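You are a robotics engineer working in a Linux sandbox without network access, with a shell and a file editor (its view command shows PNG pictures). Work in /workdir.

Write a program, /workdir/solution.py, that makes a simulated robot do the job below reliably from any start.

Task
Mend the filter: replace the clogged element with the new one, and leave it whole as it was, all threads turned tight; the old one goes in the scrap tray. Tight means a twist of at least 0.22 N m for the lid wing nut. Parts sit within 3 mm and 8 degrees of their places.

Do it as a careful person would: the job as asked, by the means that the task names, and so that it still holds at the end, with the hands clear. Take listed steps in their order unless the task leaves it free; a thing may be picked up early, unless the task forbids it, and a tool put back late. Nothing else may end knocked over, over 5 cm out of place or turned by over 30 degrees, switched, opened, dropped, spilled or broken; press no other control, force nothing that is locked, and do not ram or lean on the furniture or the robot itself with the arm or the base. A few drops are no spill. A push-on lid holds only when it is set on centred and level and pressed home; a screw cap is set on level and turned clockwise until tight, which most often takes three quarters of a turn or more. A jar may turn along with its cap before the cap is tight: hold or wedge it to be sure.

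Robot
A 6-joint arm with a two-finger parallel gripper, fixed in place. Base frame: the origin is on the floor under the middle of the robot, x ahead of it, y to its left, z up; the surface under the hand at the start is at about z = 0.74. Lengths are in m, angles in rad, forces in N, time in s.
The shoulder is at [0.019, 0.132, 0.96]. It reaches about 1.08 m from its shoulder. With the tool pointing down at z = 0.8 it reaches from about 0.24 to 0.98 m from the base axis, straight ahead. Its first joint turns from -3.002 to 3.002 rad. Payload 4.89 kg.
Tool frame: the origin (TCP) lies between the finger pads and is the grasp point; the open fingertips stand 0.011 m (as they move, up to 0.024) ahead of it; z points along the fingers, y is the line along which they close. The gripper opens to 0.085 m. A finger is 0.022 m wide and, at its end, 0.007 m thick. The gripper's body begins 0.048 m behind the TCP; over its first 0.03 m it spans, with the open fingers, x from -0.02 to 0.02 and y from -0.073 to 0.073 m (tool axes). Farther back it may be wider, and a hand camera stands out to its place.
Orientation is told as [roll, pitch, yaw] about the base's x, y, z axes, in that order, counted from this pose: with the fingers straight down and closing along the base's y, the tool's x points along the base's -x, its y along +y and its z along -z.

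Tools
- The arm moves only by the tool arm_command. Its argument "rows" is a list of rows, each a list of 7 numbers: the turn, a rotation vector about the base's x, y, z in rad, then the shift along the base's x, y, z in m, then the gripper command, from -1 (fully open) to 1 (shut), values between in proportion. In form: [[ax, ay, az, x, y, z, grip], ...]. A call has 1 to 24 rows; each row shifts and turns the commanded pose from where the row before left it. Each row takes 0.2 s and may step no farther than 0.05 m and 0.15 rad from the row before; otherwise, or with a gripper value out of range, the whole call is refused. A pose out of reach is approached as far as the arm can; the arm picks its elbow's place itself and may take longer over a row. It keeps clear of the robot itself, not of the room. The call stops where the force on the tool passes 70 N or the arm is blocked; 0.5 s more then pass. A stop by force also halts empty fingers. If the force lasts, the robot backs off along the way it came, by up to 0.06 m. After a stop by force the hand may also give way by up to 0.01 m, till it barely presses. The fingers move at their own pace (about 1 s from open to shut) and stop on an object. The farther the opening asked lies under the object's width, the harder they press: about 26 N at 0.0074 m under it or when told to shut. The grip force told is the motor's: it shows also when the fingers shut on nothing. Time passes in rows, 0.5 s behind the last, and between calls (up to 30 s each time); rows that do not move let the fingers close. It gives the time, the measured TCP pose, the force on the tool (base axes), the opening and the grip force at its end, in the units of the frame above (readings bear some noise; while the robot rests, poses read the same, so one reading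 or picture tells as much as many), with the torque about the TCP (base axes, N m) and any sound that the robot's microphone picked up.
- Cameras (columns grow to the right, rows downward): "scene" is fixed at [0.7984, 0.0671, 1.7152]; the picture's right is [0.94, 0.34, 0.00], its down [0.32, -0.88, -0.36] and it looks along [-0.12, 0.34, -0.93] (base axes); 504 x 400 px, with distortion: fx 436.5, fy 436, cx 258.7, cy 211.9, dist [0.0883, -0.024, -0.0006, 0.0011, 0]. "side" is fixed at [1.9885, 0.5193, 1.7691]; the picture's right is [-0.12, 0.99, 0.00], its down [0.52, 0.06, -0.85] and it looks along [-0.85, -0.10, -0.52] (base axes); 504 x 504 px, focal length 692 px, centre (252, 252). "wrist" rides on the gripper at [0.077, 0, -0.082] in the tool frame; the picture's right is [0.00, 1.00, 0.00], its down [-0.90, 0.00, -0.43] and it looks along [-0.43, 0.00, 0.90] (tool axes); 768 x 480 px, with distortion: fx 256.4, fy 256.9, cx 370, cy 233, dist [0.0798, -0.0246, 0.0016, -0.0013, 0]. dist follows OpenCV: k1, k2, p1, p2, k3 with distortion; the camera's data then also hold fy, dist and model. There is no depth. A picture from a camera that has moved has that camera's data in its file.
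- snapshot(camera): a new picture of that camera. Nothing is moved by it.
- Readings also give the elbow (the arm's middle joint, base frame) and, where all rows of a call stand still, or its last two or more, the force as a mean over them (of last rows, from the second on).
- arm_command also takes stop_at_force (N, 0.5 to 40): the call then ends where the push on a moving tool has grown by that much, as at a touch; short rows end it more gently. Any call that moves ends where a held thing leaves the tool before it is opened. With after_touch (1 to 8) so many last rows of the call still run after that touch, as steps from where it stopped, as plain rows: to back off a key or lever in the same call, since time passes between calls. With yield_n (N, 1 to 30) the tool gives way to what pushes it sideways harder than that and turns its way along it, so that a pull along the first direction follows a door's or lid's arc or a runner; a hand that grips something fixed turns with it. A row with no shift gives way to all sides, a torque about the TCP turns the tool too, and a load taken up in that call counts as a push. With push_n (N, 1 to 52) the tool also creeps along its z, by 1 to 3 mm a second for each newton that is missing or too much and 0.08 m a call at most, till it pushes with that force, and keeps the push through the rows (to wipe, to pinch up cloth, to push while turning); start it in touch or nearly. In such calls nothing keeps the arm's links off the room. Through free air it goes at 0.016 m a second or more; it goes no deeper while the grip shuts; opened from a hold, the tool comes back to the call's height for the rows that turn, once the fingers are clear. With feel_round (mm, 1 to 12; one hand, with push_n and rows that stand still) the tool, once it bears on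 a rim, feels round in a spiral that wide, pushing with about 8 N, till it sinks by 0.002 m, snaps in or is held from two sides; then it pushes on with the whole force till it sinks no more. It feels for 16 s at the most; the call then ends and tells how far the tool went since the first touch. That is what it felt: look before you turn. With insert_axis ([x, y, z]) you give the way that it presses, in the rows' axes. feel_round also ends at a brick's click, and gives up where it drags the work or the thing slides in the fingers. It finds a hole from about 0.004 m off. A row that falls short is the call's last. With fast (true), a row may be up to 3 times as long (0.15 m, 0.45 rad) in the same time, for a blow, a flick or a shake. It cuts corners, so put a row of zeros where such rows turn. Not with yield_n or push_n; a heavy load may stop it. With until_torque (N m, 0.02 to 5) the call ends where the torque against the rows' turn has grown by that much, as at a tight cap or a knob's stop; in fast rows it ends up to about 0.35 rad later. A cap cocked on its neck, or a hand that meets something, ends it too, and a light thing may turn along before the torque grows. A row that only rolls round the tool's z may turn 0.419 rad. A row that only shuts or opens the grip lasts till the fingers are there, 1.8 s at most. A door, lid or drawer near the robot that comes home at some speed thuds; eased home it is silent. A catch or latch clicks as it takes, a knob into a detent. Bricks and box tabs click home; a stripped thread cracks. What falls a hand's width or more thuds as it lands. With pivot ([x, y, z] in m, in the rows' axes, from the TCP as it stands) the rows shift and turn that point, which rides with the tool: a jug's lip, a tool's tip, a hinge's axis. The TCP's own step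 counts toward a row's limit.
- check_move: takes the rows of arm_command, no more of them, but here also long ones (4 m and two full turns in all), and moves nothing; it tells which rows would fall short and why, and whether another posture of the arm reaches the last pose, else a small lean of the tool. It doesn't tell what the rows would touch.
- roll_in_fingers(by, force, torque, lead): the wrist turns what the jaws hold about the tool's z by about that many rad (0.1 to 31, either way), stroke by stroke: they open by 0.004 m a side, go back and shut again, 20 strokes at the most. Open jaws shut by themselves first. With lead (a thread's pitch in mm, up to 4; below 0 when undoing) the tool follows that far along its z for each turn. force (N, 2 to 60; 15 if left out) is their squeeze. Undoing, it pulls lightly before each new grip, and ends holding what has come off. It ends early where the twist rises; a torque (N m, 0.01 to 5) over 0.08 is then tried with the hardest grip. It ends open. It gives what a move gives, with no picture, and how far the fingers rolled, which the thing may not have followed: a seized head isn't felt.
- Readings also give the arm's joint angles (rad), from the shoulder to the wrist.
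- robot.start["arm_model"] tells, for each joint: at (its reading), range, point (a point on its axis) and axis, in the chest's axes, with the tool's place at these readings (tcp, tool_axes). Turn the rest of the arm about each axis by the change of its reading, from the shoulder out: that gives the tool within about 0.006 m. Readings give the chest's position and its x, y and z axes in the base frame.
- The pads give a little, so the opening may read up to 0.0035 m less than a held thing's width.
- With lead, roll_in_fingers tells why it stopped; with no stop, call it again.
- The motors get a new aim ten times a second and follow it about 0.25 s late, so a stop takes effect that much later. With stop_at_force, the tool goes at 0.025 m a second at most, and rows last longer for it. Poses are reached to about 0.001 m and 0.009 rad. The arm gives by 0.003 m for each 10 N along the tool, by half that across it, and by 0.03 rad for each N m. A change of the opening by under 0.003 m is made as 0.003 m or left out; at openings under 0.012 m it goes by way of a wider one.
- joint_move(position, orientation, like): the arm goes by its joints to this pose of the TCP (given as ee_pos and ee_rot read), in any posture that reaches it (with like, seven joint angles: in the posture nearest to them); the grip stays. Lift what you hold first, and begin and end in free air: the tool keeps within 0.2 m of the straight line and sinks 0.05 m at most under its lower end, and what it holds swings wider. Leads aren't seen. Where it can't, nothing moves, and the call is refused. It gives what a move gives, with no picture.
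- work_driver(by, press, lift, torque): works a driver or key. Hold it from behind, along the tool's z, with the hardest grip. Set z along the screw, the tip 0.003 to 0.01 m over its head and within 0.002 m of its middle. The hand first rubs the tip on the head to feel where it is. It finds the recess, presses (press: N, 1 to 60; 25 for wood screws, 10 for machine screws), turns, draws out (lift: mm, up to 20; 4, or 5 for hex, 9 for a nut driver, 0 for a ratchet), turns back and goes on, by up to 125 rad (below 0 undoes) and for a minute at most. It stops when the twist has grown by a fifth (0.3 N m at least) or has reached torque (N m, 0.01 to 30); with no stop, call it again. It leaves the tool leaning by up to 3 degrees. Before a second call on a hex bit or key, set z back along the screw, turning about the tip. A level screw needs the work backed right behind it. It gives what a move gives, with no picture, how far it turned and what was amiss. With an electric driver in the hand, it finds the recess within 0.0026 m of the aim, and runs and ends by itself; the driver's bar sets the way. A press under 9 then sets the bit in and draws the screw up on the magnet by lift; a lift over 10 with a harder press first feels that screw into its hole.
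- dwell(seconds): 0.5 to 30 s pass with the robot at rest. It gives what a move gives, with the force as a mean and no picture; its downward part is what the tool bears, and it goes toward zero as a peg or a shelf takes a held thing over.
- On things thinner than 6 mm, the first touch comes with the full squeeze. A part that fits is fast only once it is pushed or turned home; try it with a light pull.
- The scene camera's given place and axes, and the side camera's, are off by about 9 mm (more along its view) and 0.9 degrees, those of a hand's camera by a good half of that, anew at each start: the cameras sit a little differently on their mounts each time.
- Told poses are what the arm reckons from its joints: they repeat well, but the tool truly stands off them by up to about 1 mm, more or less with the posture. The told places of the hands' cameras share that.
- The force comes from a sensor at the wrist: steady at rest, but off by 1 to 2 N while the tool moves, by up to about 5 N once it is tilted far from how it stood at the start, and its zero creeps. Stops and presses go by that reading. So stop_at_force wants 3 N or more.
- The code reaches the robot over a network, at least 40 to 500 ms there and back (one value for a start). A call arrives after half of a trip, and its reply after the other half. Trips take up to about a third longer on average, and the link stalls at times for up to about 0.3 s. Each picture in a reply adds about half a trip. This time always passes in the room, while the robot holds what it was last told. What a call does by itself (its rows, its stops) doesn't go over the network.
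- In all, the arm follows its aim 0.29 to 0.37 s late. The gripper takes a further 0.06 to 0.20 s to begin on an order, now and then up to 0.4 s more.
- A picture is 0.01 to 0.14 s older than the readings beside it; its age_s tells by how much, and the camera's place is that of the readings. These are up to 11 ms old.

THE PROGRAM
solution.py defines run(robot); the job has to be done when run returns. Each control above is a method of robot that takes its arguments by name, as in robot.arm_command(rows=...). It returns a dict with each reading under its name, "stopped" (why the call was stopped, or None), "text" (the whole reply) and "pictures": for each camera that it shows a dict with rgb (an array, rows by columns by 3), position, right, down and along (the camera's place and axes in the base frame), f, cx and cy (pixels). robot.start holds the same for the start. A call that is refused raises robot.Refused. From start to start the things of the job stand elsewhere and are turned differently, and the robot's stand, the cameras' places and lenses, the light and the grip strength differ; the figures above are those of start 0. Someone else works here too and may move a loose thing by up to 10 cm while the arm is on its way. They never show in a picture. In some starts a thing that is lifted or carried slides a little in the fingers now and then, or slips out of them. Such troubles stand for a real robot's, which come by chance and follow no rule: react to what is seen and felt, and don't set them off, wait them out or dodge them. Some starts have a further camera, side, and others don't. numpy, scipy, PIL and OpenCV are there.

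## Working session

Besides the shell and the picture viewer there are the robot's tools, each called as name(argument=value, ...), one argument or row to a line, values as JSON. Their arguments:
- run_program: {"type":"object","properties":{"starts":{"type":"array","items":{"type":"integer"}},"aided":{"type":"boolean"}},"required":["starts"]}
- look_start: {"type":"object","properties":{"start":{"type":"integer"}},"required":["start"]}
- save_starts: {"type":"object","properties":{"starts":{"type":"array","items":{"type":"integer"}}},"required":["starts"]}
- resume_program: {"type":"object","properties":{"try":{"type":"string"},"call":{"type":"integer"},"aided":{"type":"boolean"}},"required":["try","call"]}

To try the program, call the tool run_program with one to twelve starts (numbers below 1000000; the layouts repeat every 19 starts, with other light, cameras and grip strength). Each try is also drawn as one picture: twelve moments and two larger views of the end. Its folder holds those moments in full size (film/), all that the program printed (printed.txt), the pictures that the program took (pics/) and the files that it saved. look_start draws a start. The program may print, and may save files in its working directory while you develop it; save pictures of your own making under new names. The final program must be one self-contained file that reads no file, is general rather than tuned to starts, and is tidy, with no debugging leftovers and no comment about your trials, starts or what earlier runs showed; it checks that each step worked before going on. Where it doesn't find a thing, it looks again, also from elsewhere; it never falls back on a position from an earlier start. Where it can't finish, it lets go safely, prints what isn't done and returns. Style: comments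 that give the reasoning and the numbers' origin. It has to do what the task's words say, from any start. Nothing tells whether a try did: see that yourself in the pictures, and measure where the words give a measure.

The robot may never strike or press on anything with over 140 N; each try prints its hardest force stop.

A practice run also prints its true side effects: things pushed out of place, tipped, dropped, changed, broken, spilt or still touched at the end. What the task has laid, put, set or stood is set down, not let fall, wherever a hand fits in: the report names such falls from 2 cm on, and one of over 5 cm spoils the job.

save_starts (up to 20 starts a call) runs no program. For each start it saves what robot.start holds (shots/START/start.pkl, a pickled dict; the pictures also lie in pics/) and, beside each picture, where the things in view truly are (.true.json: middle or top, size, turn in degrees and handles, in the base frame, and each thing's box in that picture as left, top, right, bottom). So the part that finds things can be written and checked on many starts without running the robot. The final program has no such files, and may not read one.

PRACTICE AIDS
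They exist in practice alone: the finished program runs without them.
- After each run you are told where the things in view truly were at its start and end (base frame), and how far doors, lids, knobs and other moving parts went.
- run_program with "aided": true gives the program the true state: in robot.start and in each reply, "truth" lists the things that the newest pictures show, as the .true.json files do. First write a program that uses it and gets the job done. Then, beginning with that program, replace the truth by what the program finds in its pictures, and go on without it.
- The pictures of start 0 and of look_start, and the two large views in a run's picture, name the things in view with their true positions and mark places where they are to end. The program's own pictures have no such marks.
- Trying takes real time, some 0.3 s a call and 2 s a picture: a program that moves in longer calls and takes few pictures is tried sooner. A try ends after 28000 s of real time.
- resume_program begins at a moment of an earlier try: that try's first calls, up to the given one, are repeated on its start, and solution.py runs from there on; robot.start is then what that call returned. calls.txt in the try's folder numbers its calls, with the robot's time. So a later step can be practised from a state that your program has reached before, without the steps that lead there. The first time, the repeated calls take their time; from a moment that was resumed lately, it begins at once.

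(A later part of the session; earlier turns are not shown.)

View /workdir/runs/028_start2002/film.png

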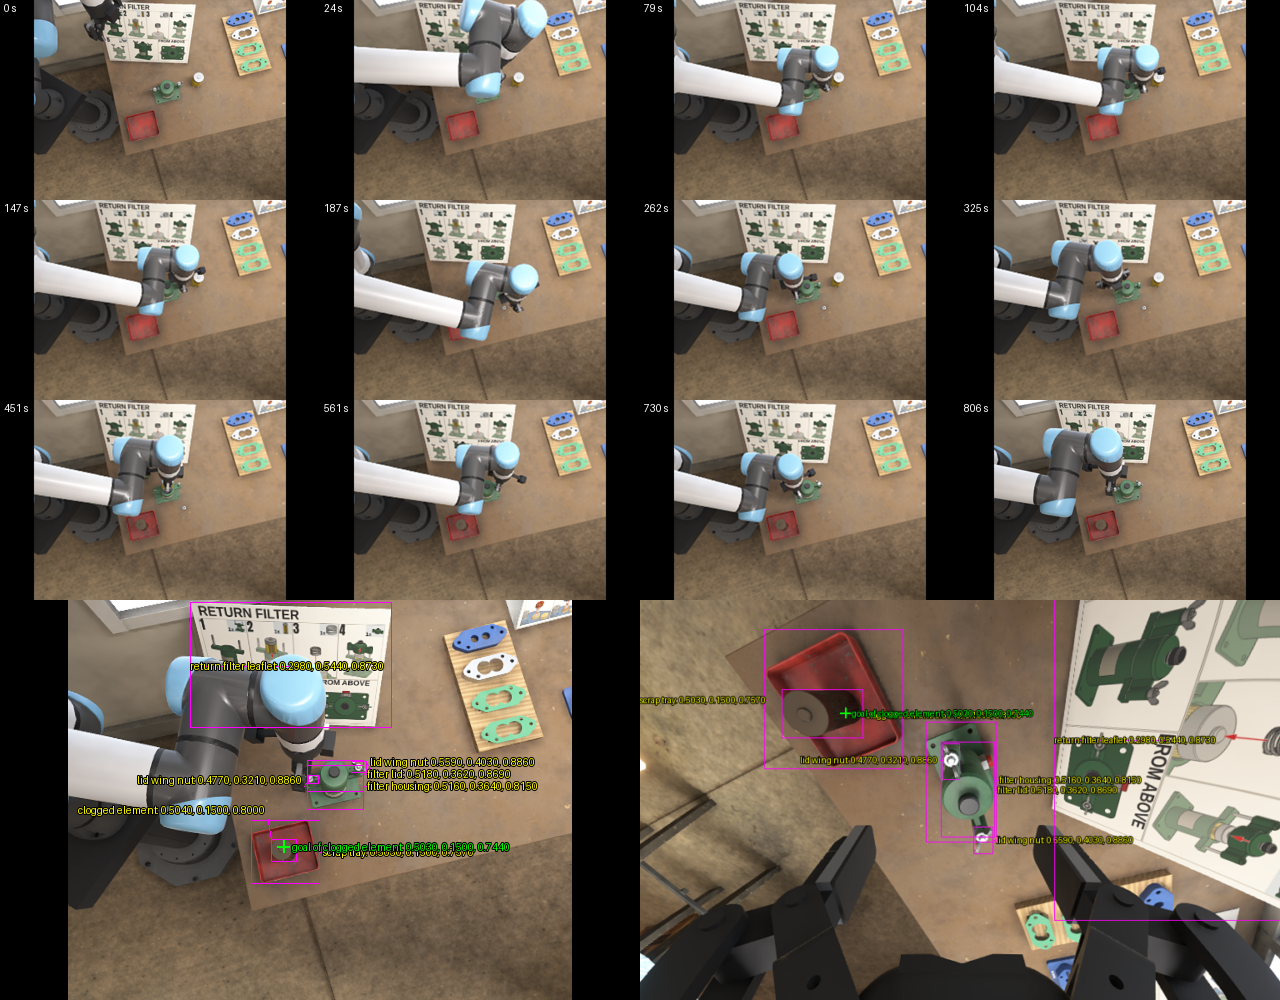

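```bash
cd /workdir && sed 's/  */ /g' runs/028_start2006/log.txt | awk '$1>=262 && $1<=400' | cut -c1-210 | head -150
```

```text
262 536 . 8 d [ 0. 0. -13.5] r 0.00 {'stop_at_force': 4} -> [624.4 256.4 867.1] w 67.9 F [ 1.3 -0.4 -2.8] Mz -0.02 q6 -0.58
262 536 > let_go housing
263 537 . 1 d [0. 0. 0.] r 0.00 -> [624.4 256.4 867.1] w 85.2 F [ 0.5 -0.3 0. ] Mz 0.02 q6 -0.58
264 539 . 6 d [ 0.2 0.1 91. ] r 0.00 -> [624.2 256.3 958.6] w 85.2 F [0.1 0. 0. ] Mz 0.01 q6 -0.58
265 539 track housing 1 pic 50 s 0.53 c 0.93 moved [-0.1 -0.7 -0. ] -0.3 
265 539 track lid 1 pic 50 s 0.63 c 0.00 moved [-0.1 0.5 -0.1] 0.6 
265 539 STEP DONE 9
265 539 > screw_on wing nut
265 539 > fetch wing nut
265 539 > pick wing nut
265 539 > reach wing nut
265 539 grip working width 16 opening 37 lean 0 cpu 0.0
266 544 . 16 d [ 60.1 120.9 0. ] r -1.97 -> [684.2 377.5 957.7] w 36.5 F [0.1 0.4 0.1] Mz 0.01 q6 1.54
267 546 . 5 d [ 0. 0. -116.2] r 0.00 -> [684.6 377.6 842.1] w 36.5 F [0.2 0.2 0. ] Mz 0.03 q6 1.54
268 546 track wing nut 1 pic 51 s 0.71 c 0.80 moved [-0.1 -0. -0. ] -0.7 
269 550 . 5 d [ -0.4 -0.5 -49.7] r -0.01 {'stop_at_force': 5} -> [684.2 377.6 792.3] w 36.5 F [-0.4 0.2 0.6] Mz 0.03 q6 1.55
270 550 track wing nut 1 pic 52 s 0.58 c 0.81 moved [-0.2 0.3 0. ] -0.6 
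270 550 track wing nut 2 pic 52 s 0.62 c 0.80 moved [ 0.1 -0.1 -0. ] 0.3 
271 553 . 6 d [ -0.1 -0.3 -26.7] r -0.01 {'stop_at_force': 4} -> [683.9 376.9 765. ] w 36.5 F [-0.1 0.4 0.8] Mz 0.02 q6 1.55
272 553 colour at grip 0.73
273 555 . 1 d [0. 0. 0.] r 0.00 -> [683.9 376.9 765.1] w 16.8 F [-0.1 -0.1 0.5] Mz 0.03 q6 1.55
274 557 . 4 d [-0.2 0.1 40. ] r 0.00 -> [683.6 377.1 804.9] w 16.8 F [-0.1 0.1 -0.6] Mz 0.01 q6 1.55
274 557 > insert housing
275 559 . 6 d [ 0. 0. 150.7] r 0.00 -> [683.4 376.9 956.2] w 0.0 F [0.2 0.4 0.3] Mz 0.00 q6 1.55 heard: thud stopped in row 6: the held thing left the tool; the commanded pose is now the measured one
275 559 !! Setback a part slipped out of the fingers
275 559 > recover
275 559 > withdraw
276 561 . 1 d [0. 0. 0.] r 0.00 -> [683.5 376.9 956.1] w 36.7 F [-0.1 0.5 0. ] Mz 0.00 q6 1.55
277 562 . 3 d [-0.1 0.1 30. ] r 0.00 -> [683.2 376.7 986.1] w 36.7 F [-0.1 -0.1 0.1] Mz 0.02 q6 1.55
277 562 > find wing nut
278 564 . 5 d [0.1 0.5 0. ] r -0.45 -> [683.4 377.9 986.1] w 36.7 F [ 0. -0.3 -0.1] Mz 0.00 q6 2.00
279 566 . 3 d [ 0. 0. -36.1] r 0.00 -> [683.5 377.1 950.2] w 36.7 F [0.2 0.3 0.6] Mz 0.03 q6 2.00
281 570 . 16 d [-0.2 0.1 0. ] r 2.00 -> [683.2 377.2 950.3] w 36.7 F [ 0. -0.2 0.1] Mz 0.03 q6 0.00
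283 575 . 16 d [ 0.1 -0. 0. ] r 2.00 -> [682.7 377.2 949.8] w 36.7 F [ 0.4 -0.2 0.6] Mz 0.02 q6 -2.00
284 575 candidates wing nut [(array([684.9, 377. , 740. ]), '0', '')] cpu 2.1
284 575 sighting wing nut seated [664.8 296.8 876. ] 0.00 
284 575 sighting wing nut seated [664.8 296.8 878.2] 0.00 
284 575 sighting wing nut seated [664.8 296.8 880.5] 0.00 
284 575 sighting wing nut seated [582.8 214.7 876. ] 0.00 
284 575 sighting wing nut seated [582.8 214.7 878.2] 0.00 
284 575 sighting wing nut seated [582.8 214.7 880.5] 0.00 
284 575 sighting wing nut loose [684.9 377. 740. ] 0.69 
285 583 . 9 d [ 2.2 -0.2 0. ] r -1.00 -> [685. 377.1 950.4] w 36.7 F [ 0.2 -0.3 0. ] Mz 0.02 q6 -1.00
286 585 . 5 d [ 0. 0. -118.8] r 0.00 -> [685.6 377.1 831.6] w 36.7 F [ 0.5 -0.5 0.6] Mz 0.02 q6 -1.00
288 587 . 3 d [ 0. 0. 40.] r 0.00 -> [685.5 377.4 871.2] w 36.7 F [-0.4 0.3 0.4] Mz 0.02 q6 -1.00
289 591 . 16 d [-0.7 -0.1 0. ] r -2.00 -> [685.5 377.3 871.2] w 36.7 F [0.2 0.3 0. ] Mz 0.00 q6 1.00
290 592 . 3 d [ 0. 0. -40.6] r 0.00 -> [685.5 377.3 830.4] w 36.7 F [0.3 0. 0.8] Mz 0.03 q6 1.00
291 592 track wing nut 2 pic 58 s 0.64 c 0.64 moved [-0.3 -0.1 -0.4] -0.2 
291 592 > screw_on wing nut
291 592 > fetch wing nut
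291 592 > pick wing nut
291 592 > reach wing nut
291 592 grip working width 16 opening 37 lean 0 cpu 0.2
292 595 . 3 d [ 0. 0. 52.] r 0.00 -> [685.4 377.1 882.6] w 36.7 F [ 0.4 -0.1 -0.2] Mz 0.01 q6 1.00
293 596 . 3 d [-0.9 -0.4 0. ] r 0.20 -> [684.4 377.3 882.7] w 36.7 F [0.8 0.1 0.3] Mz 0.02 q6 0.81
294 598 . 3 d [ 0. 0. -40.] r 0.00 -> [684.4 377.2 842.1] w 36.7 F [0. 0.1 0.4] Mz 0.03 q6 0.81
295 598 track wing nut 1 pic 59 s 0.74 c 0.82 moved [-0.4 0.4 0. ] 0.2 
296 601 . 5 d [ -0.2 0.1 -49.7] r 0.00 {'stop_at_force': 5} -> [684.3 377.2 792.5] w 36.7 F [0. 0.1 0.4] Mz 0.04 q6 0.81
297 601 track wing nut 1 pic 60 s 0.63 c 0.81 moved [ 0.1 0.3 -0. ] -0.2 
297 601 track wing nut 2 pic 60 s 0.66 c 0.82 moved [-0.1 -0.1 -0. ] 0.0 
298 605 . 6 d [ -0. 0.2 -26.9] r 0.00 {'stop_at_force': 4} -> [684.3 377.9 768.9] w 36.7 F [-0.2 0. -0.5] Mz 0.02 q6 0.80
299 606 . 5 d [ 0.1 -0.7 73.2] r -0.01 -> [684.5 376.8 842.7] w 36.7 F [-0.3 0. -0.2] Mz 0.01 q6 0.81
299 606 > find wing nut
300 608 . 5 d [ 0. 0. 107.3] r 0.00 -> [684.5 376.8 949.2] w 36.7 F [ 0.3 -0.2 0.5] Mz 0.01 q6 0.81
301 611 . 10 d [-0.2 0.6 0. ] r -1.19 -> [685. 378.2 950. ] w 36.7 F [-0.4 -0.1 0.7] Mz 0.01 q6 2.00
303 616 . 16 d [-0.7 -0.8 0. ] r 2.00 -> [684.9 376.1 949.4] w 36.7 F [ 0.4 0.4 -0.1] Mz 0.01 q6 0.00
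305 620 . 16 d [-0.6 1.3 0. ] r 2.00 -> [685. 377.9 949.6] w 36.7 F [0.7 0.2 0.2] Mz 0.01 q6 -2.00
306 620 candidates wing nut [(array([684.8, 377. , 740. ]), '0', '')] cpu 1.9
306 620 sighting wing nut seated [664.8 296.8 876. ] 0.00 
306 620 sighting wing nut seated [664.8 296.8 878.2] 0.00 
306 620 sighting wing nut seated [664.8 296.8 880.5] 0.00 
306 620 sighting wing nut seated [582.8 214.7 876. ] 0.00 
306 620 sighting wing nut seated [582.8 214.7 878.2] 0.00 
306 620 sighting wing nut seated [582.8 214.7 880.5] 0.00 
306 620 sighting wing nut loose [684.8 377. 740. ] 0.68 
307 628 . 9 d [-0.2 -0.9 0. ] r -1.00 -> [684.8 376.7 949.7] w 36.7 F [0.1 0.4 0.4] Mz 0.01 q6 -1.00
308 630 . 5 d [ 0. 0. -118.6] r 0.00 -> [684.6 377. 830.9] w 36.7 F [-0.1 -0.3 0.5] Mz 0.02 q6 -1.00
310 632 . 3 d [ 0. 0. 40.1] r 0.00 -> [684.6 376.9 871.4] w 36.7 F [ 0. 0.1 -0.1] Mz 0.02 q6 -1.00
311 636 . 16 d [ 0.2 -0. 0. ] r -2.00 -> [684.6 377. 871.3] w 36.7 F [0.3 0.3 0.4] Mz 0.00 q6 0.99
312 637 . 3 d [ 0. 0. -40.] r 0.00 -> [684.8 377. 831.1] w 36.7 F [ 0.4 -0.1 1. ] Mz 0.02 q6 0.99
313 637 track wing nut 2 pic 65 s 0.66 c 0.64 moved [-0.3 0.1 -0.4] -0.2 
313 637 grip working width 16 opening 37 lean 0 cpu 0.2
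314 640 . 3 d [ 0. 0. 51.3] r 0.00 -> [684.2 376.7 882.7] w 36.7 F [-0.2 -0.4 0. ] Mz 0.01 q6 0.99
315 641 . 3 d [-0.2 0.1 0. ] r 0.18 -> [684.2 376.7 882.6] w 36.7 F [0.4 0.4 0.5] Mz 0.00 q6 0.81
316 643 . 3 d [ 0. 0. -40.] r 0.00 -> [684.2 376.8 842.1] w 36.7 F [0.3 0.2 0.1] Mz 0.02 q6 0.81
317 643 track wing nut 1 pic 66 s 0.73 c 0.82 moved [0. 0.4 0. ] 0.2 
318 646 . 5 d [ 0.4 0.7 -49.7] r 0.01 {'stop_at_force': 5} -> [684.3 377.3 792.2] w 36.7 F [0.7 0.1 0.6] Mz 0.03 q6 0.81
319 646 track wing nut 1 pic 67 s 0.61 c 0.81 moved [-0.4 -0.1 -0. ] -0.3 
319 646 track wing nut 2 pic 67 s 0.65 c 0.82 moved [ 0.2 0.1 -0. ] 0.3 
320 649 . 6 d [ 0.1 0.1 -26.6] r 0.01 {'stop_at_force': 4} -> [684.4 377.5 768.2] w 36.7 F [0.9 0.3 0.2] Mz 0.03 q6 0.80
321 651 . 5 d [-0.2 -0.7 73.9] r -0.01 -> [684.1 376.7 842.8] w 36.7 F [ 0.1 0.1 -0.3] Mz 0.00 q6 0.81
321 651 > find wing nut
322 653 . 5 d [ 0. 0. 107.2] r 0.00 -> [685. 376.8 950. ] w 36.7 F [ 0. -0.2 -0.7] Mz 0.01 q6 0.81
323 656 . 10 d [0.3 0.7 0. ] r -1.19 -> [684.9 377.9 949.9] w 36.7 F [ 0.7 -0.2 -0.1] Mz 0.00 q6 2.00
325 661 . 16 d [-0.5 -0.5 0. ] r 2.00 -> [684. 377.8 949.4] w 36.7 F [ 0.3 -0.7 0.2] Mz 0.00 q6 -0.00
327 665 . 16 d [ 0.4 -0.4 0. ] r 2.00 -> [684.4 377.9 949.9] w 36.7 F [0.2 0.2 0.1] Mz 0.01 q6 -2.00
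328 665 candidates wing nut [(array([684.8, 377. , 740. ]), '0', '')] cpu 2.0
328 665 sighting wing nut seated [664.8 296.8 876. ] 0.00 
328 665 sighting wing nut seated [664.8 296.8 878.2] 0.00 
328 665 sighting wing nut seated [664.8 296.8 880.5] 0.00 
328 665 sighting wing nut seated [582.8 214.7 876. ] 0.00 
328 665 sighting wing nut seated [582.8 214.7 878.2] 0.00 
328 665 sighting wing nut seated [582.8 214.7 880.5] 0.00 
328 665 sighting wing nut loose [684.8 377. 740. ] 0.67 
329 673 . 9 d [ 0.4 -0.9 0. ] r -1.00 -> [685. 376.9 950. ] w 36.7 F [ 0.7 0.6 -0.1] Mz 0.00 q6 -1.00
330 675 . 5 d [ 0. 0. -118.9] r 0.00 -> [685.6 377.1 830.8] w 36.7 F [0.2 0. 1.3] Mz 0.02 q6 -1.00
332 677 . 3 d [ 0. 0. 40.2] r 0.00 -> [685.2 377. 871. ] w 36.7 F [ 0.3 0.1 -0.2] Mz 0.00 q6 -1.00
333 681 . 16 d [-0.8 -0.1 0. ] r -2.00 -> [683.7 377. 871.2] w 36.7 F [0.6 0.2 0.1] Mz 0.03 q6 1.00
334 682 . 3 d [ 0. 0. -40.] r 0.00 -> [683.6 376.9 831.1] w 36.7 F [-0.2 0.2 0.8] Mz 0.02 q6 1.00
335 682 track wing nut 2 pic 72 s 0.64 c 0.64 moved [-0.3 -0. -0.4] 0.5 
335 682 grip working width 16 opening 37 lean 0 cpu 0.2
336 685 . 3 d [ 0. 0. 51.3] r 0.00 -> [683.8 377. 882.2] w 36.7 F [-0.4 0.2 -0.3] Mz 0.02 q6 1.00
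337 686 . 3 d [0.9 0. 0. ] r 0.20 -> [685. 376.9 882.1] w 36.7 F [0.5 0.2 0.2] Mz 0.03 q6 0.81
338 688 . 3 d [ 0. 0. -40.] r 0.00 -> [685.2 376.9 842. ] w 36.7 F [0.6 0.1 0.6] Mz 0.02 q6 0.81
339 688 track wing nut 1 pic 73 s 0.73 c 0.83 moved [-0.1 0.4 -0. ] -0.1 
340 691 . 5 d [ -0.8 0.4 -49.6] r 0.00 {'stop_at_force': 5} -> [684.2 377. 792.8] w 36.7 F [ 0.7 -0.1 0.2] Mz 0.03 q6 0.80
341 691 track wing nut 1 pic 74 s 0.63 c 0.82 moved [-0.1 0. -0. ] -0.5 
341 691 track wing nut 2 pic 74 s 0.67 c 0.83 moved [ 0.1 -0. -0. ] 0.2 
342 694 . 6 d [ 0.2 0.3 -27.2] r -0.01 {'stop_at_force': 4} -> [684.4 377.4 770.5] w 36.7 F [0.2 0.2 0.1] Mz 0.01 q6 0.81
343 696 . 5 d [ 0.8 -0.5 71.5] r -0.00 -> [684.8 377.4 841.8] w 36.7 F [ 0.2 0.5 -0.5] Mz 0.01 q6 0.81
343 696 > find wing nut
344 698 . 5 d [ 0. 0. 108.2] r 0.00 -> [684.6 377.3 950.3] w 36.7 F [ 0.8 0.1 -0.3] Mz 0.01 q6 0.81
345 701 . 10 d [-0.4 -0.1 0. ] r -1.19 -> [684.7 377.2 950.3] w 36.7 F [ 0.3 -0.2 -0.4] Mz 0.01 q6 2.01
347 706 . 16 d [-0.3 0.1 0. ] r 2.01 -> [684.6 377.2 950.4] w 36.7 F [0.2 0.3 0.4] Mz 0.02 q6 -0.00
349 710 . 16 d [-0.2 0.1 0. ] r 2.00 -> [685.1 377.4 950.5] w 36.7 F [ 0.6 -0.3 0.4] Mz 0.03 q6 -2.00
350 710 candidates wing nut [(array([684.9, 376.9, 740. ]), '0', '')] cpu 1.8
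350 710 sighting wing nut seated [664.8 296.8 876. ] 0.00 
350 710 sighting wing nut seated [664.8 296.8 878.2] 0.00 
350 710 sighting wing nut seated [664.8 296.8 880.5] 0.00 
350 710 sighting wing nut seated [582.8 214.7 876. ] 0.00 
350 710 sighting wing nut seated [582.8 214.7 878.2] 0.00 
350 710 sighting wing nut seated [582.8 214.7 880.5] 0.00 
350 710 sighting wing nut loose [684.9 376.9 740. ] 0.70 
351 718 . 9 d [-0.2 -0.5 0. ] r -1.00 -> [684.8 376.4 950.2] w 36.7 F [ 0.4 -0.1 0.6] Mz 0.02 q6 -1.00
352 720 . 5 d [ 0. 0. -119.5] r 0.00 -> [684.2 375.6 830.3] w 36.7 F [0.2 0.3 0.5] Mz 0.03 q6 -1.00
354 722 . 3 d [ 0. 0. 40.7] r 0.00 -> [684.5 375.8 870.9] w 36.7 F [0.2 0.1 0.2] Mz 0.01 q6 -1.00
355 726 . 16 d [0.7 1.3 0. ] r -2.00 -> [684.9 377.8 871.3] w 36.7 F [0.3 0.5 0.3] Mz 0.02 q6 1.00
356 727 . 3 d [ 0. 0. -40.] r 0.00 -> [684.9 377.8 831.1] w 36.7 F [0.6 0.2 0.3] Mz 0.02 q6 1.00
357 727 track wing nut 2 pic 79 s 0.64 c 0.63 moved [-0.4 -0.1 -0.4] 0.1 
357 727 grip working width 16 opening 37 lean 0 cpu 0.2
358 729 . 3 d [ 0. 0. 51.3] r 0.00 -> [684.6 377.8 882.6] w 36.7 F [ 0.4 0.6 -0.1] Mz 0.01 q6 1.00
359 731 . 3 d [-0.4 -0.9 0. ] r 0.20 -> [684.7 377.1 882.1] w 36.7 F [ 0.9 0.9 -0.1] Mz 0.02 q6 0.81
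360 732 . 3 d [ 0. 0. -40.] r 0.00 -> [684.8 376.4 842.4] w 36.7 F [ 0.4 -0.3 0.2] Mz 0.02 q6 0.81
361 732 track wing nut 1 pic 80 s 0.73 c 0.82 moved [-0. 0.4 0. ] -0.1 
362 736 . 5 d [ -0.3 0.9 -50. ] r 0.01 {'stop_at_force': 5} -> [684.6 377.4 792.5] w 36.7 F [-0.1 0.4 0.7] Mz 0.01 q6 0.80
363 736 track wing nut 1 pic 81 s 0.64 c 0.83 moved [0.1 0.1 0. ] -0.1 
363 736 track wing nut 2 pic 81 s 0.67 c 0.82 moved [-0.1 -0. 0. ] 0.0 
364 739 . 6 d [ -0. -0. -26.9] r -0.00 {'stop_at_force': 4} -> [684.2 377.8 768.1] w 36.7 F [0.5 0.7 0. ] Mz 0.00 q6 0.80
365 741 . 5 d [ 0.6 -1.4 74.3] r -0.01 -> [684.3 376.6 843.1] w 36.7 F [ 0.3 0.4 -0.7] Mz 0.01 q6 0.81
365 741 > find wing nut
```

```bash
cd /workdir && sed 's/  */ /g' runs/028_start2002/log.txt | tail -75 | cut -c1-170; echo ======; sed 's/  */ /g' runs/028_start2005/log.txt | awk '$1>=276 && $1<=292' | cut -c1-260; echo =====; sed 's/  */ /g' runs/028_start2001/log.txt | grep -A12 '> tighten' | cut -c1-140
```

```text
364 680 . 6 d [ -0.3 0.1 -27.1] r 0.00 {'stop_at_force': 4} -> [418.7 262.1 765.6] w 36.3 F [ 0.2 -0.8 -0.4] Mz 0.01 q6 0.13
365 680 colour at grip 0.69
366 682 . 1 d [0. 0. 0.] r 0.00 -> [418.7 262.1 765.7] w 16.7 F [-0.1 -1. -0.2] Mz 0.00 q6 0.13
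367 683 . 4 d [ 0.2 0. 40. ] r 0.00 -> [418.7 262.2 805.9] w 16.7 F [ 0.5 -1. -1.2] Mz 0.00 q6 0.13
367 683 > insert housing
368 685 . 6 d [ 0. 0. 150.3] r 0.00 -> [418.5 262.3 956.1] w 16.7 F [-0.4 -0.5 -2.2] Mz 0.00 q6 0.13
369 688 . 8 d [59. 59.3 0. ] r 0.85 -> [477.5 321.7 956.1] w 16.7 F [-0.1 -1.5 -1.4] Mz 0.01 q6 -0.64
370 688 inhand wing nut pic 67 s 0.57 [ 0.1 -0.3 -0. ] [-0. -1.9 0.3] working 
370 688 track housing 1 pic 67 s 0.60 c 0.89 moved [-0.4 -0.5 -0. ] -0.0 
371 690 . 4 d [ -0.2 -0.7 -22.9] r -0.00 {'stop_at_force': 4} -> [477.7 320.8 933.7] w 16.7 F [-0.2 -0.6 -0.9] Mz 0.02 q6 -0.64
372 690 inhand wing nut pic 68 s 0.64 [ 0.3 -0.1 0.1] [-0. 0.5 0.1] working 
372 690 track housing 1 pic 68 s 0.60 c 0.91 moved [-0. 0. -0.] -0.0 
372 690 track housing 2 pic 68 s 0.60 c 0.89 moved [-0. 0.1 -0. ] -0.0 
373 692 . 4 d [-0.4 0.2 -9.5] r 0.00 -> [477.5 321.4 923.4] w 16.7 F [ 0.1 -0.5 -1.3] Mz 0.01 q6 -0.64
374 695 . 13 d [ -0.2 -0.4 -21.2] r 0.00 {'stop_at_force': 4} -> [477.5 321.3 907.1] w 16.7 F [ 0.2 -0.6 -0.2] Mz 0.02 q6 -0.64
375 696 . 1 d [0. 0. 0.] r 0.00 -> [477.5 321.3 907. ] w 36.7 F [ 0.1 -0.8 -1.1] Mz 0.03 q6 -0.64
376 698 . 2 d [-0.4 -0.3 -0.9] r -0.00 -> [477.1 321.4 906.2] w 36.7 F [ 0.1 -0.3 -1.2] Mz 0.02 q6 -0.64
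377 699 . 1 d [0. 0. 0.] r 0.00 -> [476.9 321.4 906.2] w 16.7 F [-1.3 0.2 -1. ] Mz 0.01 q6 -0.64
378 700 . 3 d [ 0. 0. -1.] r 0.00 -> [476.9 321.4 906.2] w 16.7 F [-1.1 -0.4 1.6] Mz 0.01 q6 -0.64
379 705 . 16 d [0. 0. 0.] r -3.14 {'until_torque': 0.15} -> [477.1 320.9 905.4] w 16.7 F [ 0.1 0. -0.8] Mz 0.06 q6 2.49
380 706 . 1 d [0. 0. 0.] r 0.00 -> [477.2 320.9 905.4] w 49.9 F [ 0.1 -0.1 -0.8] Mz 0.02 q6 2.49
381 709 . 8 d [0. 0. 0.] r 3.14 -> [477.1 320.9 905.4] w 49.9 F [ 0.4 -1. -0.5] Mz 0.02 q6 -0.64
382 710 . 1 d [0. 0. 0.] r 0.00 -> [476.9 320.9 905.4] w 16.7 F [ 0. -0.4 -1.1] Mz 0.02 q6 -0.64
383 712 . 3 d [ 0. 0. -1.] r 0.00 -> [476.9 320.9 905.4] w 16.7 F [ 0.2 -0.6 1.3] Mz 0.02 q6 -0.64
384 716 . 16 d [0. 0. 0.] r -3.14 {'until_torque': 0.15} -> [477.2 321.3 905. ] w 16.7 F [2.8 0. 1.7] Mz 0.06 q6 2.50
385 717 . 1 d [0. 0. 0.] r 0.00 -> [476.4 320.7 903.9] w 49.9 F [ 0. -1.2 -1. ] Mz 0.02 q6 2.50
386 720 . 8 d [0. 0. 0.] r 3.14 -> [476.9 321.3 904.1] w 49.9 F [ 0.3 -1.1 -0.7] Mz 0.02 q6 -0.64
387 721 . 3 d [0.2 0.2 1. ] r 0.00 -> [477. 321.3 904.8] w 49.9 F [ 0.1 -0.6 -1.1] Mz 0.02 q6 -0.64
388 723 . 1 d [0. 0. 0.] r 0.00 -> [477. 321.3 904.8] w 16.7 F [-0.1 -0.5 -0.8] Mz 0.01 q6 -0.64
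389 728 . 16 d [0. 0. 0.] r -3.14 {'until_torque': 0.15} -> [477.1 321.3 904.3] w 16.7 F [ 0.8 -1.2 -5. ] Mz 0.03 q6 2.50
390 730 . 1 d [0. 0. 0.] r 0.00 -> [477.2 321.2 905.2] w 49.9 F [-0.4 -0.9 -1.2] Mz 0.01 q6 2.50
391 732 . 8 d [0. 0. 0.] r 3.14 -> [477.1 321.1 905.2] w 49.9 F [ 0.3 -0.6 -0.6] Mz 0.02 q6 -0.64
392 734 . 3 d [ 0.1 0. -0.6] r 0.00 -> [477.1 321.2 904.3] w 49.9 F [-0.3 -0.7 -0.9] Mz 0.02 q6 -0.64
393 735 . 1 d [0. 0. 0.] r 0.00 -> [477.1 321.3 904.3] w 16.7 F [-0.7 -0.3 -1. ] Mz 0.01 q6 -0.64
394 740 . 16 d [0. 0. 0.] r -3.14 {'until_torque': 0.15} -> [477.2 321.3 903.6] w 16.7 F [ 0.3 -0.8 -2.5] Mz 0.04 q6 2.50
395 742 . 1 d [0. 0. 0.] r 0.00 -> [477.2 321.1 904.6] w 49.9 F [ 0.4 -0.7 -0.6] Mz 0.02 q6 2.50
396 745 . 8 d [0. 0. 0.] r 3.14 -> [477. 321. 904.6] w 49.9 F [-0.2 -0.5 -1.3] Mz 0.03 q6 -0.64
397 746 . 3 d [ 0. 0. -0.5] r 0.00 -> [477. 320.9 903.6] w 49.9 F [-0.1 -0.6 -1.2] Mz 0.03 q6 -0.64
398 748 . 1 d [0. 0. 0.] r 0.00 -> [477. 320.9 903.7] w 16.7 F [-0.5 -0.4 -0.9] Mz 0.03 q6 -0.64
399 752 . 16 d [0. 0. 0.] r -3.14 {'until_torque': 0.15} -> [477.3 321. 903.1] w 16.7 F [-0.1 -1.7 -3.1] Mz 0.01 q6 2.50
400 755 . 1 d [0. 0. 0.] r 0.00 -> [477.3 321. 904. ] w 49.9 F [-0.7 -1.4 -0.9] Mz 0.01 q6 2.50
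401 757 . 8 d [0. 0. 0.] r 3.14 -> [477.2 321. 904. ] w 49.9 F [ 0.3 -0.4 -1.4] Mz 0.03 q6 -0.64
402 758 . 3 d [ 0.2 0. -0.4] r 0.00 -> [477.2 321. 904. ] w 49.9 F [ 0.4 -0.1 -1.6] Mz 0.02 q6 -0.64
403 760 . 1 d [0. 0. 0.] r 0.00 -> [477.1 321. 904. ] w 16.7 F [-0.2 -0.3 -1.2] Mz 0.01 q6 -0.64
404 764 . 16 d [0. 0. 0.] r -3.14 {'until_torque': 0.15} -> [477.2 320.9 903.4] w 16.7 F [-0.7 -1.1 -1.4] Mz 0.06 q6 2.50
405 766 . 1 d [0. 0. 0.] r 0.00 -> [477.2 320.9 903.4] w 49.9 F [-0.6 -1.1 -1.3] Mz 0.02 q6 2.50
406 768 . 8 d [0. 0. 0.] r 3.14 -> [477. 321. 903.5] w 49.9 F [-0.3 -0.6 -1.3] Mz 0.02 q6 -0.64
407 769 . 3 d [ 0. -0. -0.4] r 0.00 -> [477.1 320.9 903.5] w 49.9 F [-0.1 -0.6 -1.3] Mz 0.02 q6 -0.64
408 771 . 1 d [0. 0. 0.] r 0.00 -> [477. 321. 903.5] w 16.7 F [-1.4 -0.4 -1.4] Mz 0.02 q6 -0.64
409 775 . 16 d [0. 0. 0.] r -3.14 {'until_torque': 0.15} -> [477.3 321.1 902.9] w 16.7 F [-0.8 -1.8 -0.7] Mz 0.05 q6 2.49
410 776 . 1 d [0. 0. 0.] r 0.00 -> [477.3 321.1 902.9] w 49.9 F [-0.9 -1.6 -0.6] Mz 0.02 q6 2.49
411 779 . 8 d [0. 0. 0.] r 3.14 -> [477.2 321. 902.9] w 49.9 F [-0.1 -0.9 -2.4] Mz 0.02 q6 -0.64
412 780 . 1 d [0. 0. 0.] r 0.00 -> [477.1 321.1 902.9] w 16.7 F [-1. -0.3 -2. ] Mz 0.03 q6 -0.64
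413 784 . 16 d [0. 0. 0.] r -3.14 {'until_torque': 0.15} -> [477.2 321.1 902.4] w 16.7 F [ 0.3 -0.7 -1.5] Mz 0.15 q6 2.49
414 786 . 1 d [0. 0. 0.] r 0.00 -> [477.2 321.1 903.4] w 49.9 F [-0.3 -1.7 -1.2] Mz 0.01 q6 2.49
415 788 . 8 d [0. 0. 0.] r 3.14 -> [477.2 321. 903.3] w 49.9 F [ 1.1 -1. -1.2] Mz 0.01 q6 -0.64
416 790 . 3 d [ 0. 0. -1.2] r 0.00 -> [477.2 321. 902.3] w 49.9 F [ 0.6 -1.1 -1.1] Mz 0.01 q6 -0.64
417 791 . 1 d [0. 0. 0.] r 0.00 -> [477.1 321.1 902.3] w 16.7 F [ 0.3 -0.8 -0.6] Mz 0.01 q6 -0.64
418 793 . 16 d [0. 0. 0.] r -3.14 {'until_torque': 0.15} -> [477. 321.1 902.3] w 15.6 F [-0.1 -1.3 -1.7] Mz -0.16 q6 -0.19 stopped in row 3: the torque grew by the amount
418 793 > tighten wing nut
419 794 . 1 d [0. 0. 0.] r -0.08 -> [477. 321.1 902.3] w 16.1 F [ 0.2 -0.7 -0.7] Mz 0.23 q6 -0.13
420 795 . 1 d [0. 0. 0.] r -0.08 -> [477.1 321.2 902.3] w 16.1 F [ 0.7 -0.7 -0.9] Mz 0.32 q6 -0.05
421 796 . 1 d [0. 0. 0.] r -0.08 -> [477.1 321.2 902.3] w 16.1 F [ 0.6 -1.3 -1.3] Mz 0.37 q6 0.02
422 797 . 1 d [0. 0. 0.] r -0.08 -> [477.2 321.3 902.3] w 16.1 F [-0.8 -1.6 -0.4] Mz 0.48 q6 0.10
423 798 . 1 d [0. 0. 0.] r 0.00 -> [477.2 321.2 902.3] w 36.3 F [-0.2 -0.3 -1.1] Mz 0.02 q6 0.12
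424 800 . 5 d [ 0.1 0.3 70. ] r 0.00 -> [476.9 321.2 972.2] w 36.3 F [-0.6 -1.2 -2.1] Mz 0.00 q6 0.12
425 800 track housing 1 pic 69 s 0.56 c 0.91 moved [-0.3 -0. 0. ] -0.6 
425 800 track wing nut 1 pic 69 s 0.55 c 0.00 moved [ 0. -0. 0.2] 7.1 
425 800 STEP DONE 11
425 800 > leave
425 800 > withdraw
426 801 . 1 d [0. 0. 0.] r 0.00 -> [477. 321.2 972.2] w 36.3 F [-0.6 -1. -1.9] Mz 0.00 q6 0.12
427 802 . 3 d [ 0.1 0.1 30. ] r 0.00 -> [ 476.8 321.9 1002.3] w 36.3 F [ 0. -1.3 -1.4] Mz 0.01 q6 0.12
428 805 . 3 d [ 0. 0. 37.7] r 0.00 -> [ 476.7 321.8 1040.2] w 85.1 F [ 0.5 -1.5 -1.8] Mz -0.01 q6 0.12
429 806 . 2 d [0. 0. 0.] r 0.12 -> [ 476.8 321.8 1040.3] w 85.1 F [-0.5 -1.6 -0.8] Mz 0.00 q6 -0.00
======
276 586 . 6 d [ 0. 0. 150.5] r 0.00 -> [720.5 410.7 955.8] w 16.8 F [-0.1 0.8 -0.1] Mz -0.01 q6 1.44
277 590 . 17 d [-20. -78.6 0. ] r 2.11 -> [701.4 332.9 955.5] w 16.8 F [ 0.2 0.7 -0.2] Mz 0.01 q6 -0.76
278 590 inhand wing nut pic 54 s 0.58 [ 0.6 -0.2 -0.8] [ 0.2 -2.1 0.3] working 
278 590 track housing 1 pic 54 s 0.59 c 0.96 moved [ 0.5 -0.1 0. ] 0.0 
279 593 . 4 d [ -0.5 -0.8 -22.3] r 0.01 {'stop_at_force': 4} -> [700.4 331.7 933.6] w 16.8 F [0.3 0.6 0.7] Mz 0.02 q6 -0.77
280 593 inhand wing nut pic 55 s 0.58 [ 0.2 -0.2 -1. ] [ 0.2 -2.1 0.4] working 
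280 593 track housing 1 pic 55 s 0.61 c 0.94 moved [0.3 0. 0.1] 0.1 
280 593 track housing 2 pic 55 s 0.59 c 0.96 moved [-0. -0.1 0.1] -0.0 
281 596 . 4 d [ 0.6 0.4 -9.4] r -0.00 -> [701.4 331.8 924. ] w 16.8 F [0.2 0.5 0.2] Mz 0.01 q6 -0.77
282 598 . 13 d [ -0.4 0.3 -21.8] r -0.00 {'stop_at_force': 4} -> [701.1 332. 914.4] w 16.8 F [-1. -0.6 -0.3] Mz -0.02 q6 -0.76
283 603 . 3 d [0. 0. 0.] r 0.00 {'push_n': 6, 'feel_round': 3} -> [700.8 331.7 906.5] w 16.8 F [1.1 0.7 1.4] Mz 0.01 q6 -0.76 the tool went since the first touch: [-0.0001, -0.0003, 0.0] stopped in row 3: it sank and bears again, or is held from two sides; the
284 605 . 1 d [0. 0. 0.] r 0.00 -> [700.8 331.7 906.5] w 36.8 F [0.3 0. 1.1] Mz 0.01 q6 -0.76
285 606 . 2 d [-0.2 -0.3 -0.4] r -0.00 -> [700.8 331.7 906.5] w 36.8 F [0.3 0.1 0.9] Mz 0.00 q6 -0.76
286 608 . 1 d [0. 0. 0.] r 0.00 -> [700.8 331.7 906.5] w 16.8 F [0.3 0.4 0.5] Mz 0.00 q6 -0.76
287 610 . 3 d [ 0. 0. -1.] r 0.00 -> [700.8 331.7 906.5] w 16.8 F [0.1 0.1 3.1] Mz 0.01 q6 -0.76
288 614 . 16 d [0. 0. 0.] r -3.14 {'until_torque': 0.15} -> [700.5 331.5 905.8] w 16.8 F [ 0.3 -0.1 2.9] Mz 0.05 q6 2.38
289 616 . 1 d [0. 0. 0.] r 0.00 -> [700.4 331.6 905.4] w 50.0 F [-0.4 0.8 -0.2] Mz 0.00 q6 2.38
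290 618 . 8 d [0. 0. 0.] r 3.14 -> [700.3 331.6 905.5] w 50.0 F [0.2 0.5 0.6] Mz 0.01 q6 -0.76
291 620 . 1 d [0. 0. 0.] r 0.00 -> [700.5 331.6 905.5] w 16.8 F [ 1.1 -0.3 1.3] Mz 0.01 q6 -0.76
292 622 . 3 d [ 0. 0. -1.] r 0.00 -> [700.5 331.6 905.5] w 16.8 F [0.1 0.1 3.2] Mz 0.00 q6 -0.76
=====
324 669 > tighten wing nut
325 670 . 1 d [0. 0. 0.] r -0.08 -> [628.5 332.5 902.7] w 16.0 F [-0.3 -0.3 1.2] Mz 0.21 q6 -0.22
326 671 . 1 d [0. 0. 0.] r -0.08 -> [628.5 332.6 902.7] w 16.0 F [ 0.2 -0.4 1. ] Mz 0.30 q6 -0.14
327 672 . 1 d [0. 0. 0.] r -0.08 -> [628.6 332.6 902.7] w 16.0 F [0.3 0. 1.2] Mz 0.34 q6 -0.06
328 673 . 1 d [0. 0. 0.] r -0.08 -> [628.7 332.7 902.7] w 16.0 F [ 0. -0.5 1.9] Mz 0.45 q6 0.02
329 675 . 1 d [0. 0. 0.] r 0.00 -> [628.7 332.7 902.7] w 36.5 F [-0.1 -0.2 1.1] Mz 0.01 q6 0.03
330 676 . 5 d [-0.3 -0.1 70. ] r 0.00 -> [628.2 332.6 972.7] w 36.5 F [ 0. -0.5 0.3] Mz -0.02 q6 0.03
331 676 track housing 1 pic 56 s 0.47 c 0.93 moved [-0.8 -0.2 0.1] -0.2 
331 676 track wing nut 1 pic 56 s 0.54 c 0.00 moved [0. 0. 0.1] 5.4 
331 676 STEP DONE 10
331 676 > screw_on wing nut
331 676 > fetch wing nut
331 676 > pick wing nut
--
386 805 > tighten wing nut
387 806 . 1 d [0. 0. 0.] r -0.08 -> [547. 250.6 902.3] w 16.6 F [ 0. -0.1 1.2] Mz 0.12 q6 2.38
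388 807 . 1 d [0. 0. 0.] r -0.08 -> [547. 250.6 902.3] w 16.6 F [ 0.3 -0.6 1.2] Mz 0.07 q6 2.46
389 808 . 1 d [0. 0. 0.] r -0.08 -> [547.1 250.6 902.3] w 16.3 F [ 0.1 -0.3 1. ] Mz 0.03 q6 2.54
390 809 . 1 d [0. 0. 0.] r -0.08 -> [547.1 250.6 902.3] w 16.0 F [-0.5 -0.1 1. ] Mz -0.03 q6 2.63
391 810 . 1 d [0. 0. 0.] r -0.08 -> [547.1 250.7 902.3] w 15.7 F [-0.1 -0.7 1.1] Mz 0.13 q6 2.70
392 811 . 1 d [0. 0. 0.] r -0.08 -> [547.2 250.7 902.3] w 16.0 F [ 0.3 -0.7 1.2] Mz 0.21 q6 2.78
393 812 . 1 d [0. 0. 0.] r -0.08 -> [547.2 250.7 902.3] w 16.0 F [ 0.2 -0.6 1.3] Mz 0.27 q6 2.85
394 814 . 1 d [0. 0. 0.] r 0.00 -> [547.2 250.7 902.3] w 49.9 F [ 0.1 -0.5 1.3] Mz 0.02 q6 2.87
395 816 . 8 d [0. 0. 0.] r 3.14 -> [547.2 250.9 902.5] w 49.9 F [-0.2 -0.4 1.1] Mz 0.03 q6 -0.28
396 818 . 1 d [0. 0. 0.] r 0.00 -> [547.3 250.8 902.5] w 16.0 F [-0.2 -1. 1. ] Mz 0.07 q6 -0.28
397 819 . 1 d [0. 0. 0.] r -0.08 -> [547.2 250.8 902.5] w 16.0 F [-0.4 -0.8 1. ] Mz 0.35 q6 -0.21
398 820 . 1 d [0. 0. 0.] r -0.08 -> [547.1 250.7 902.5] w 16.0 F [ 0.1 -0.6 1.3] Mz 0.45 q6 -0.13
```

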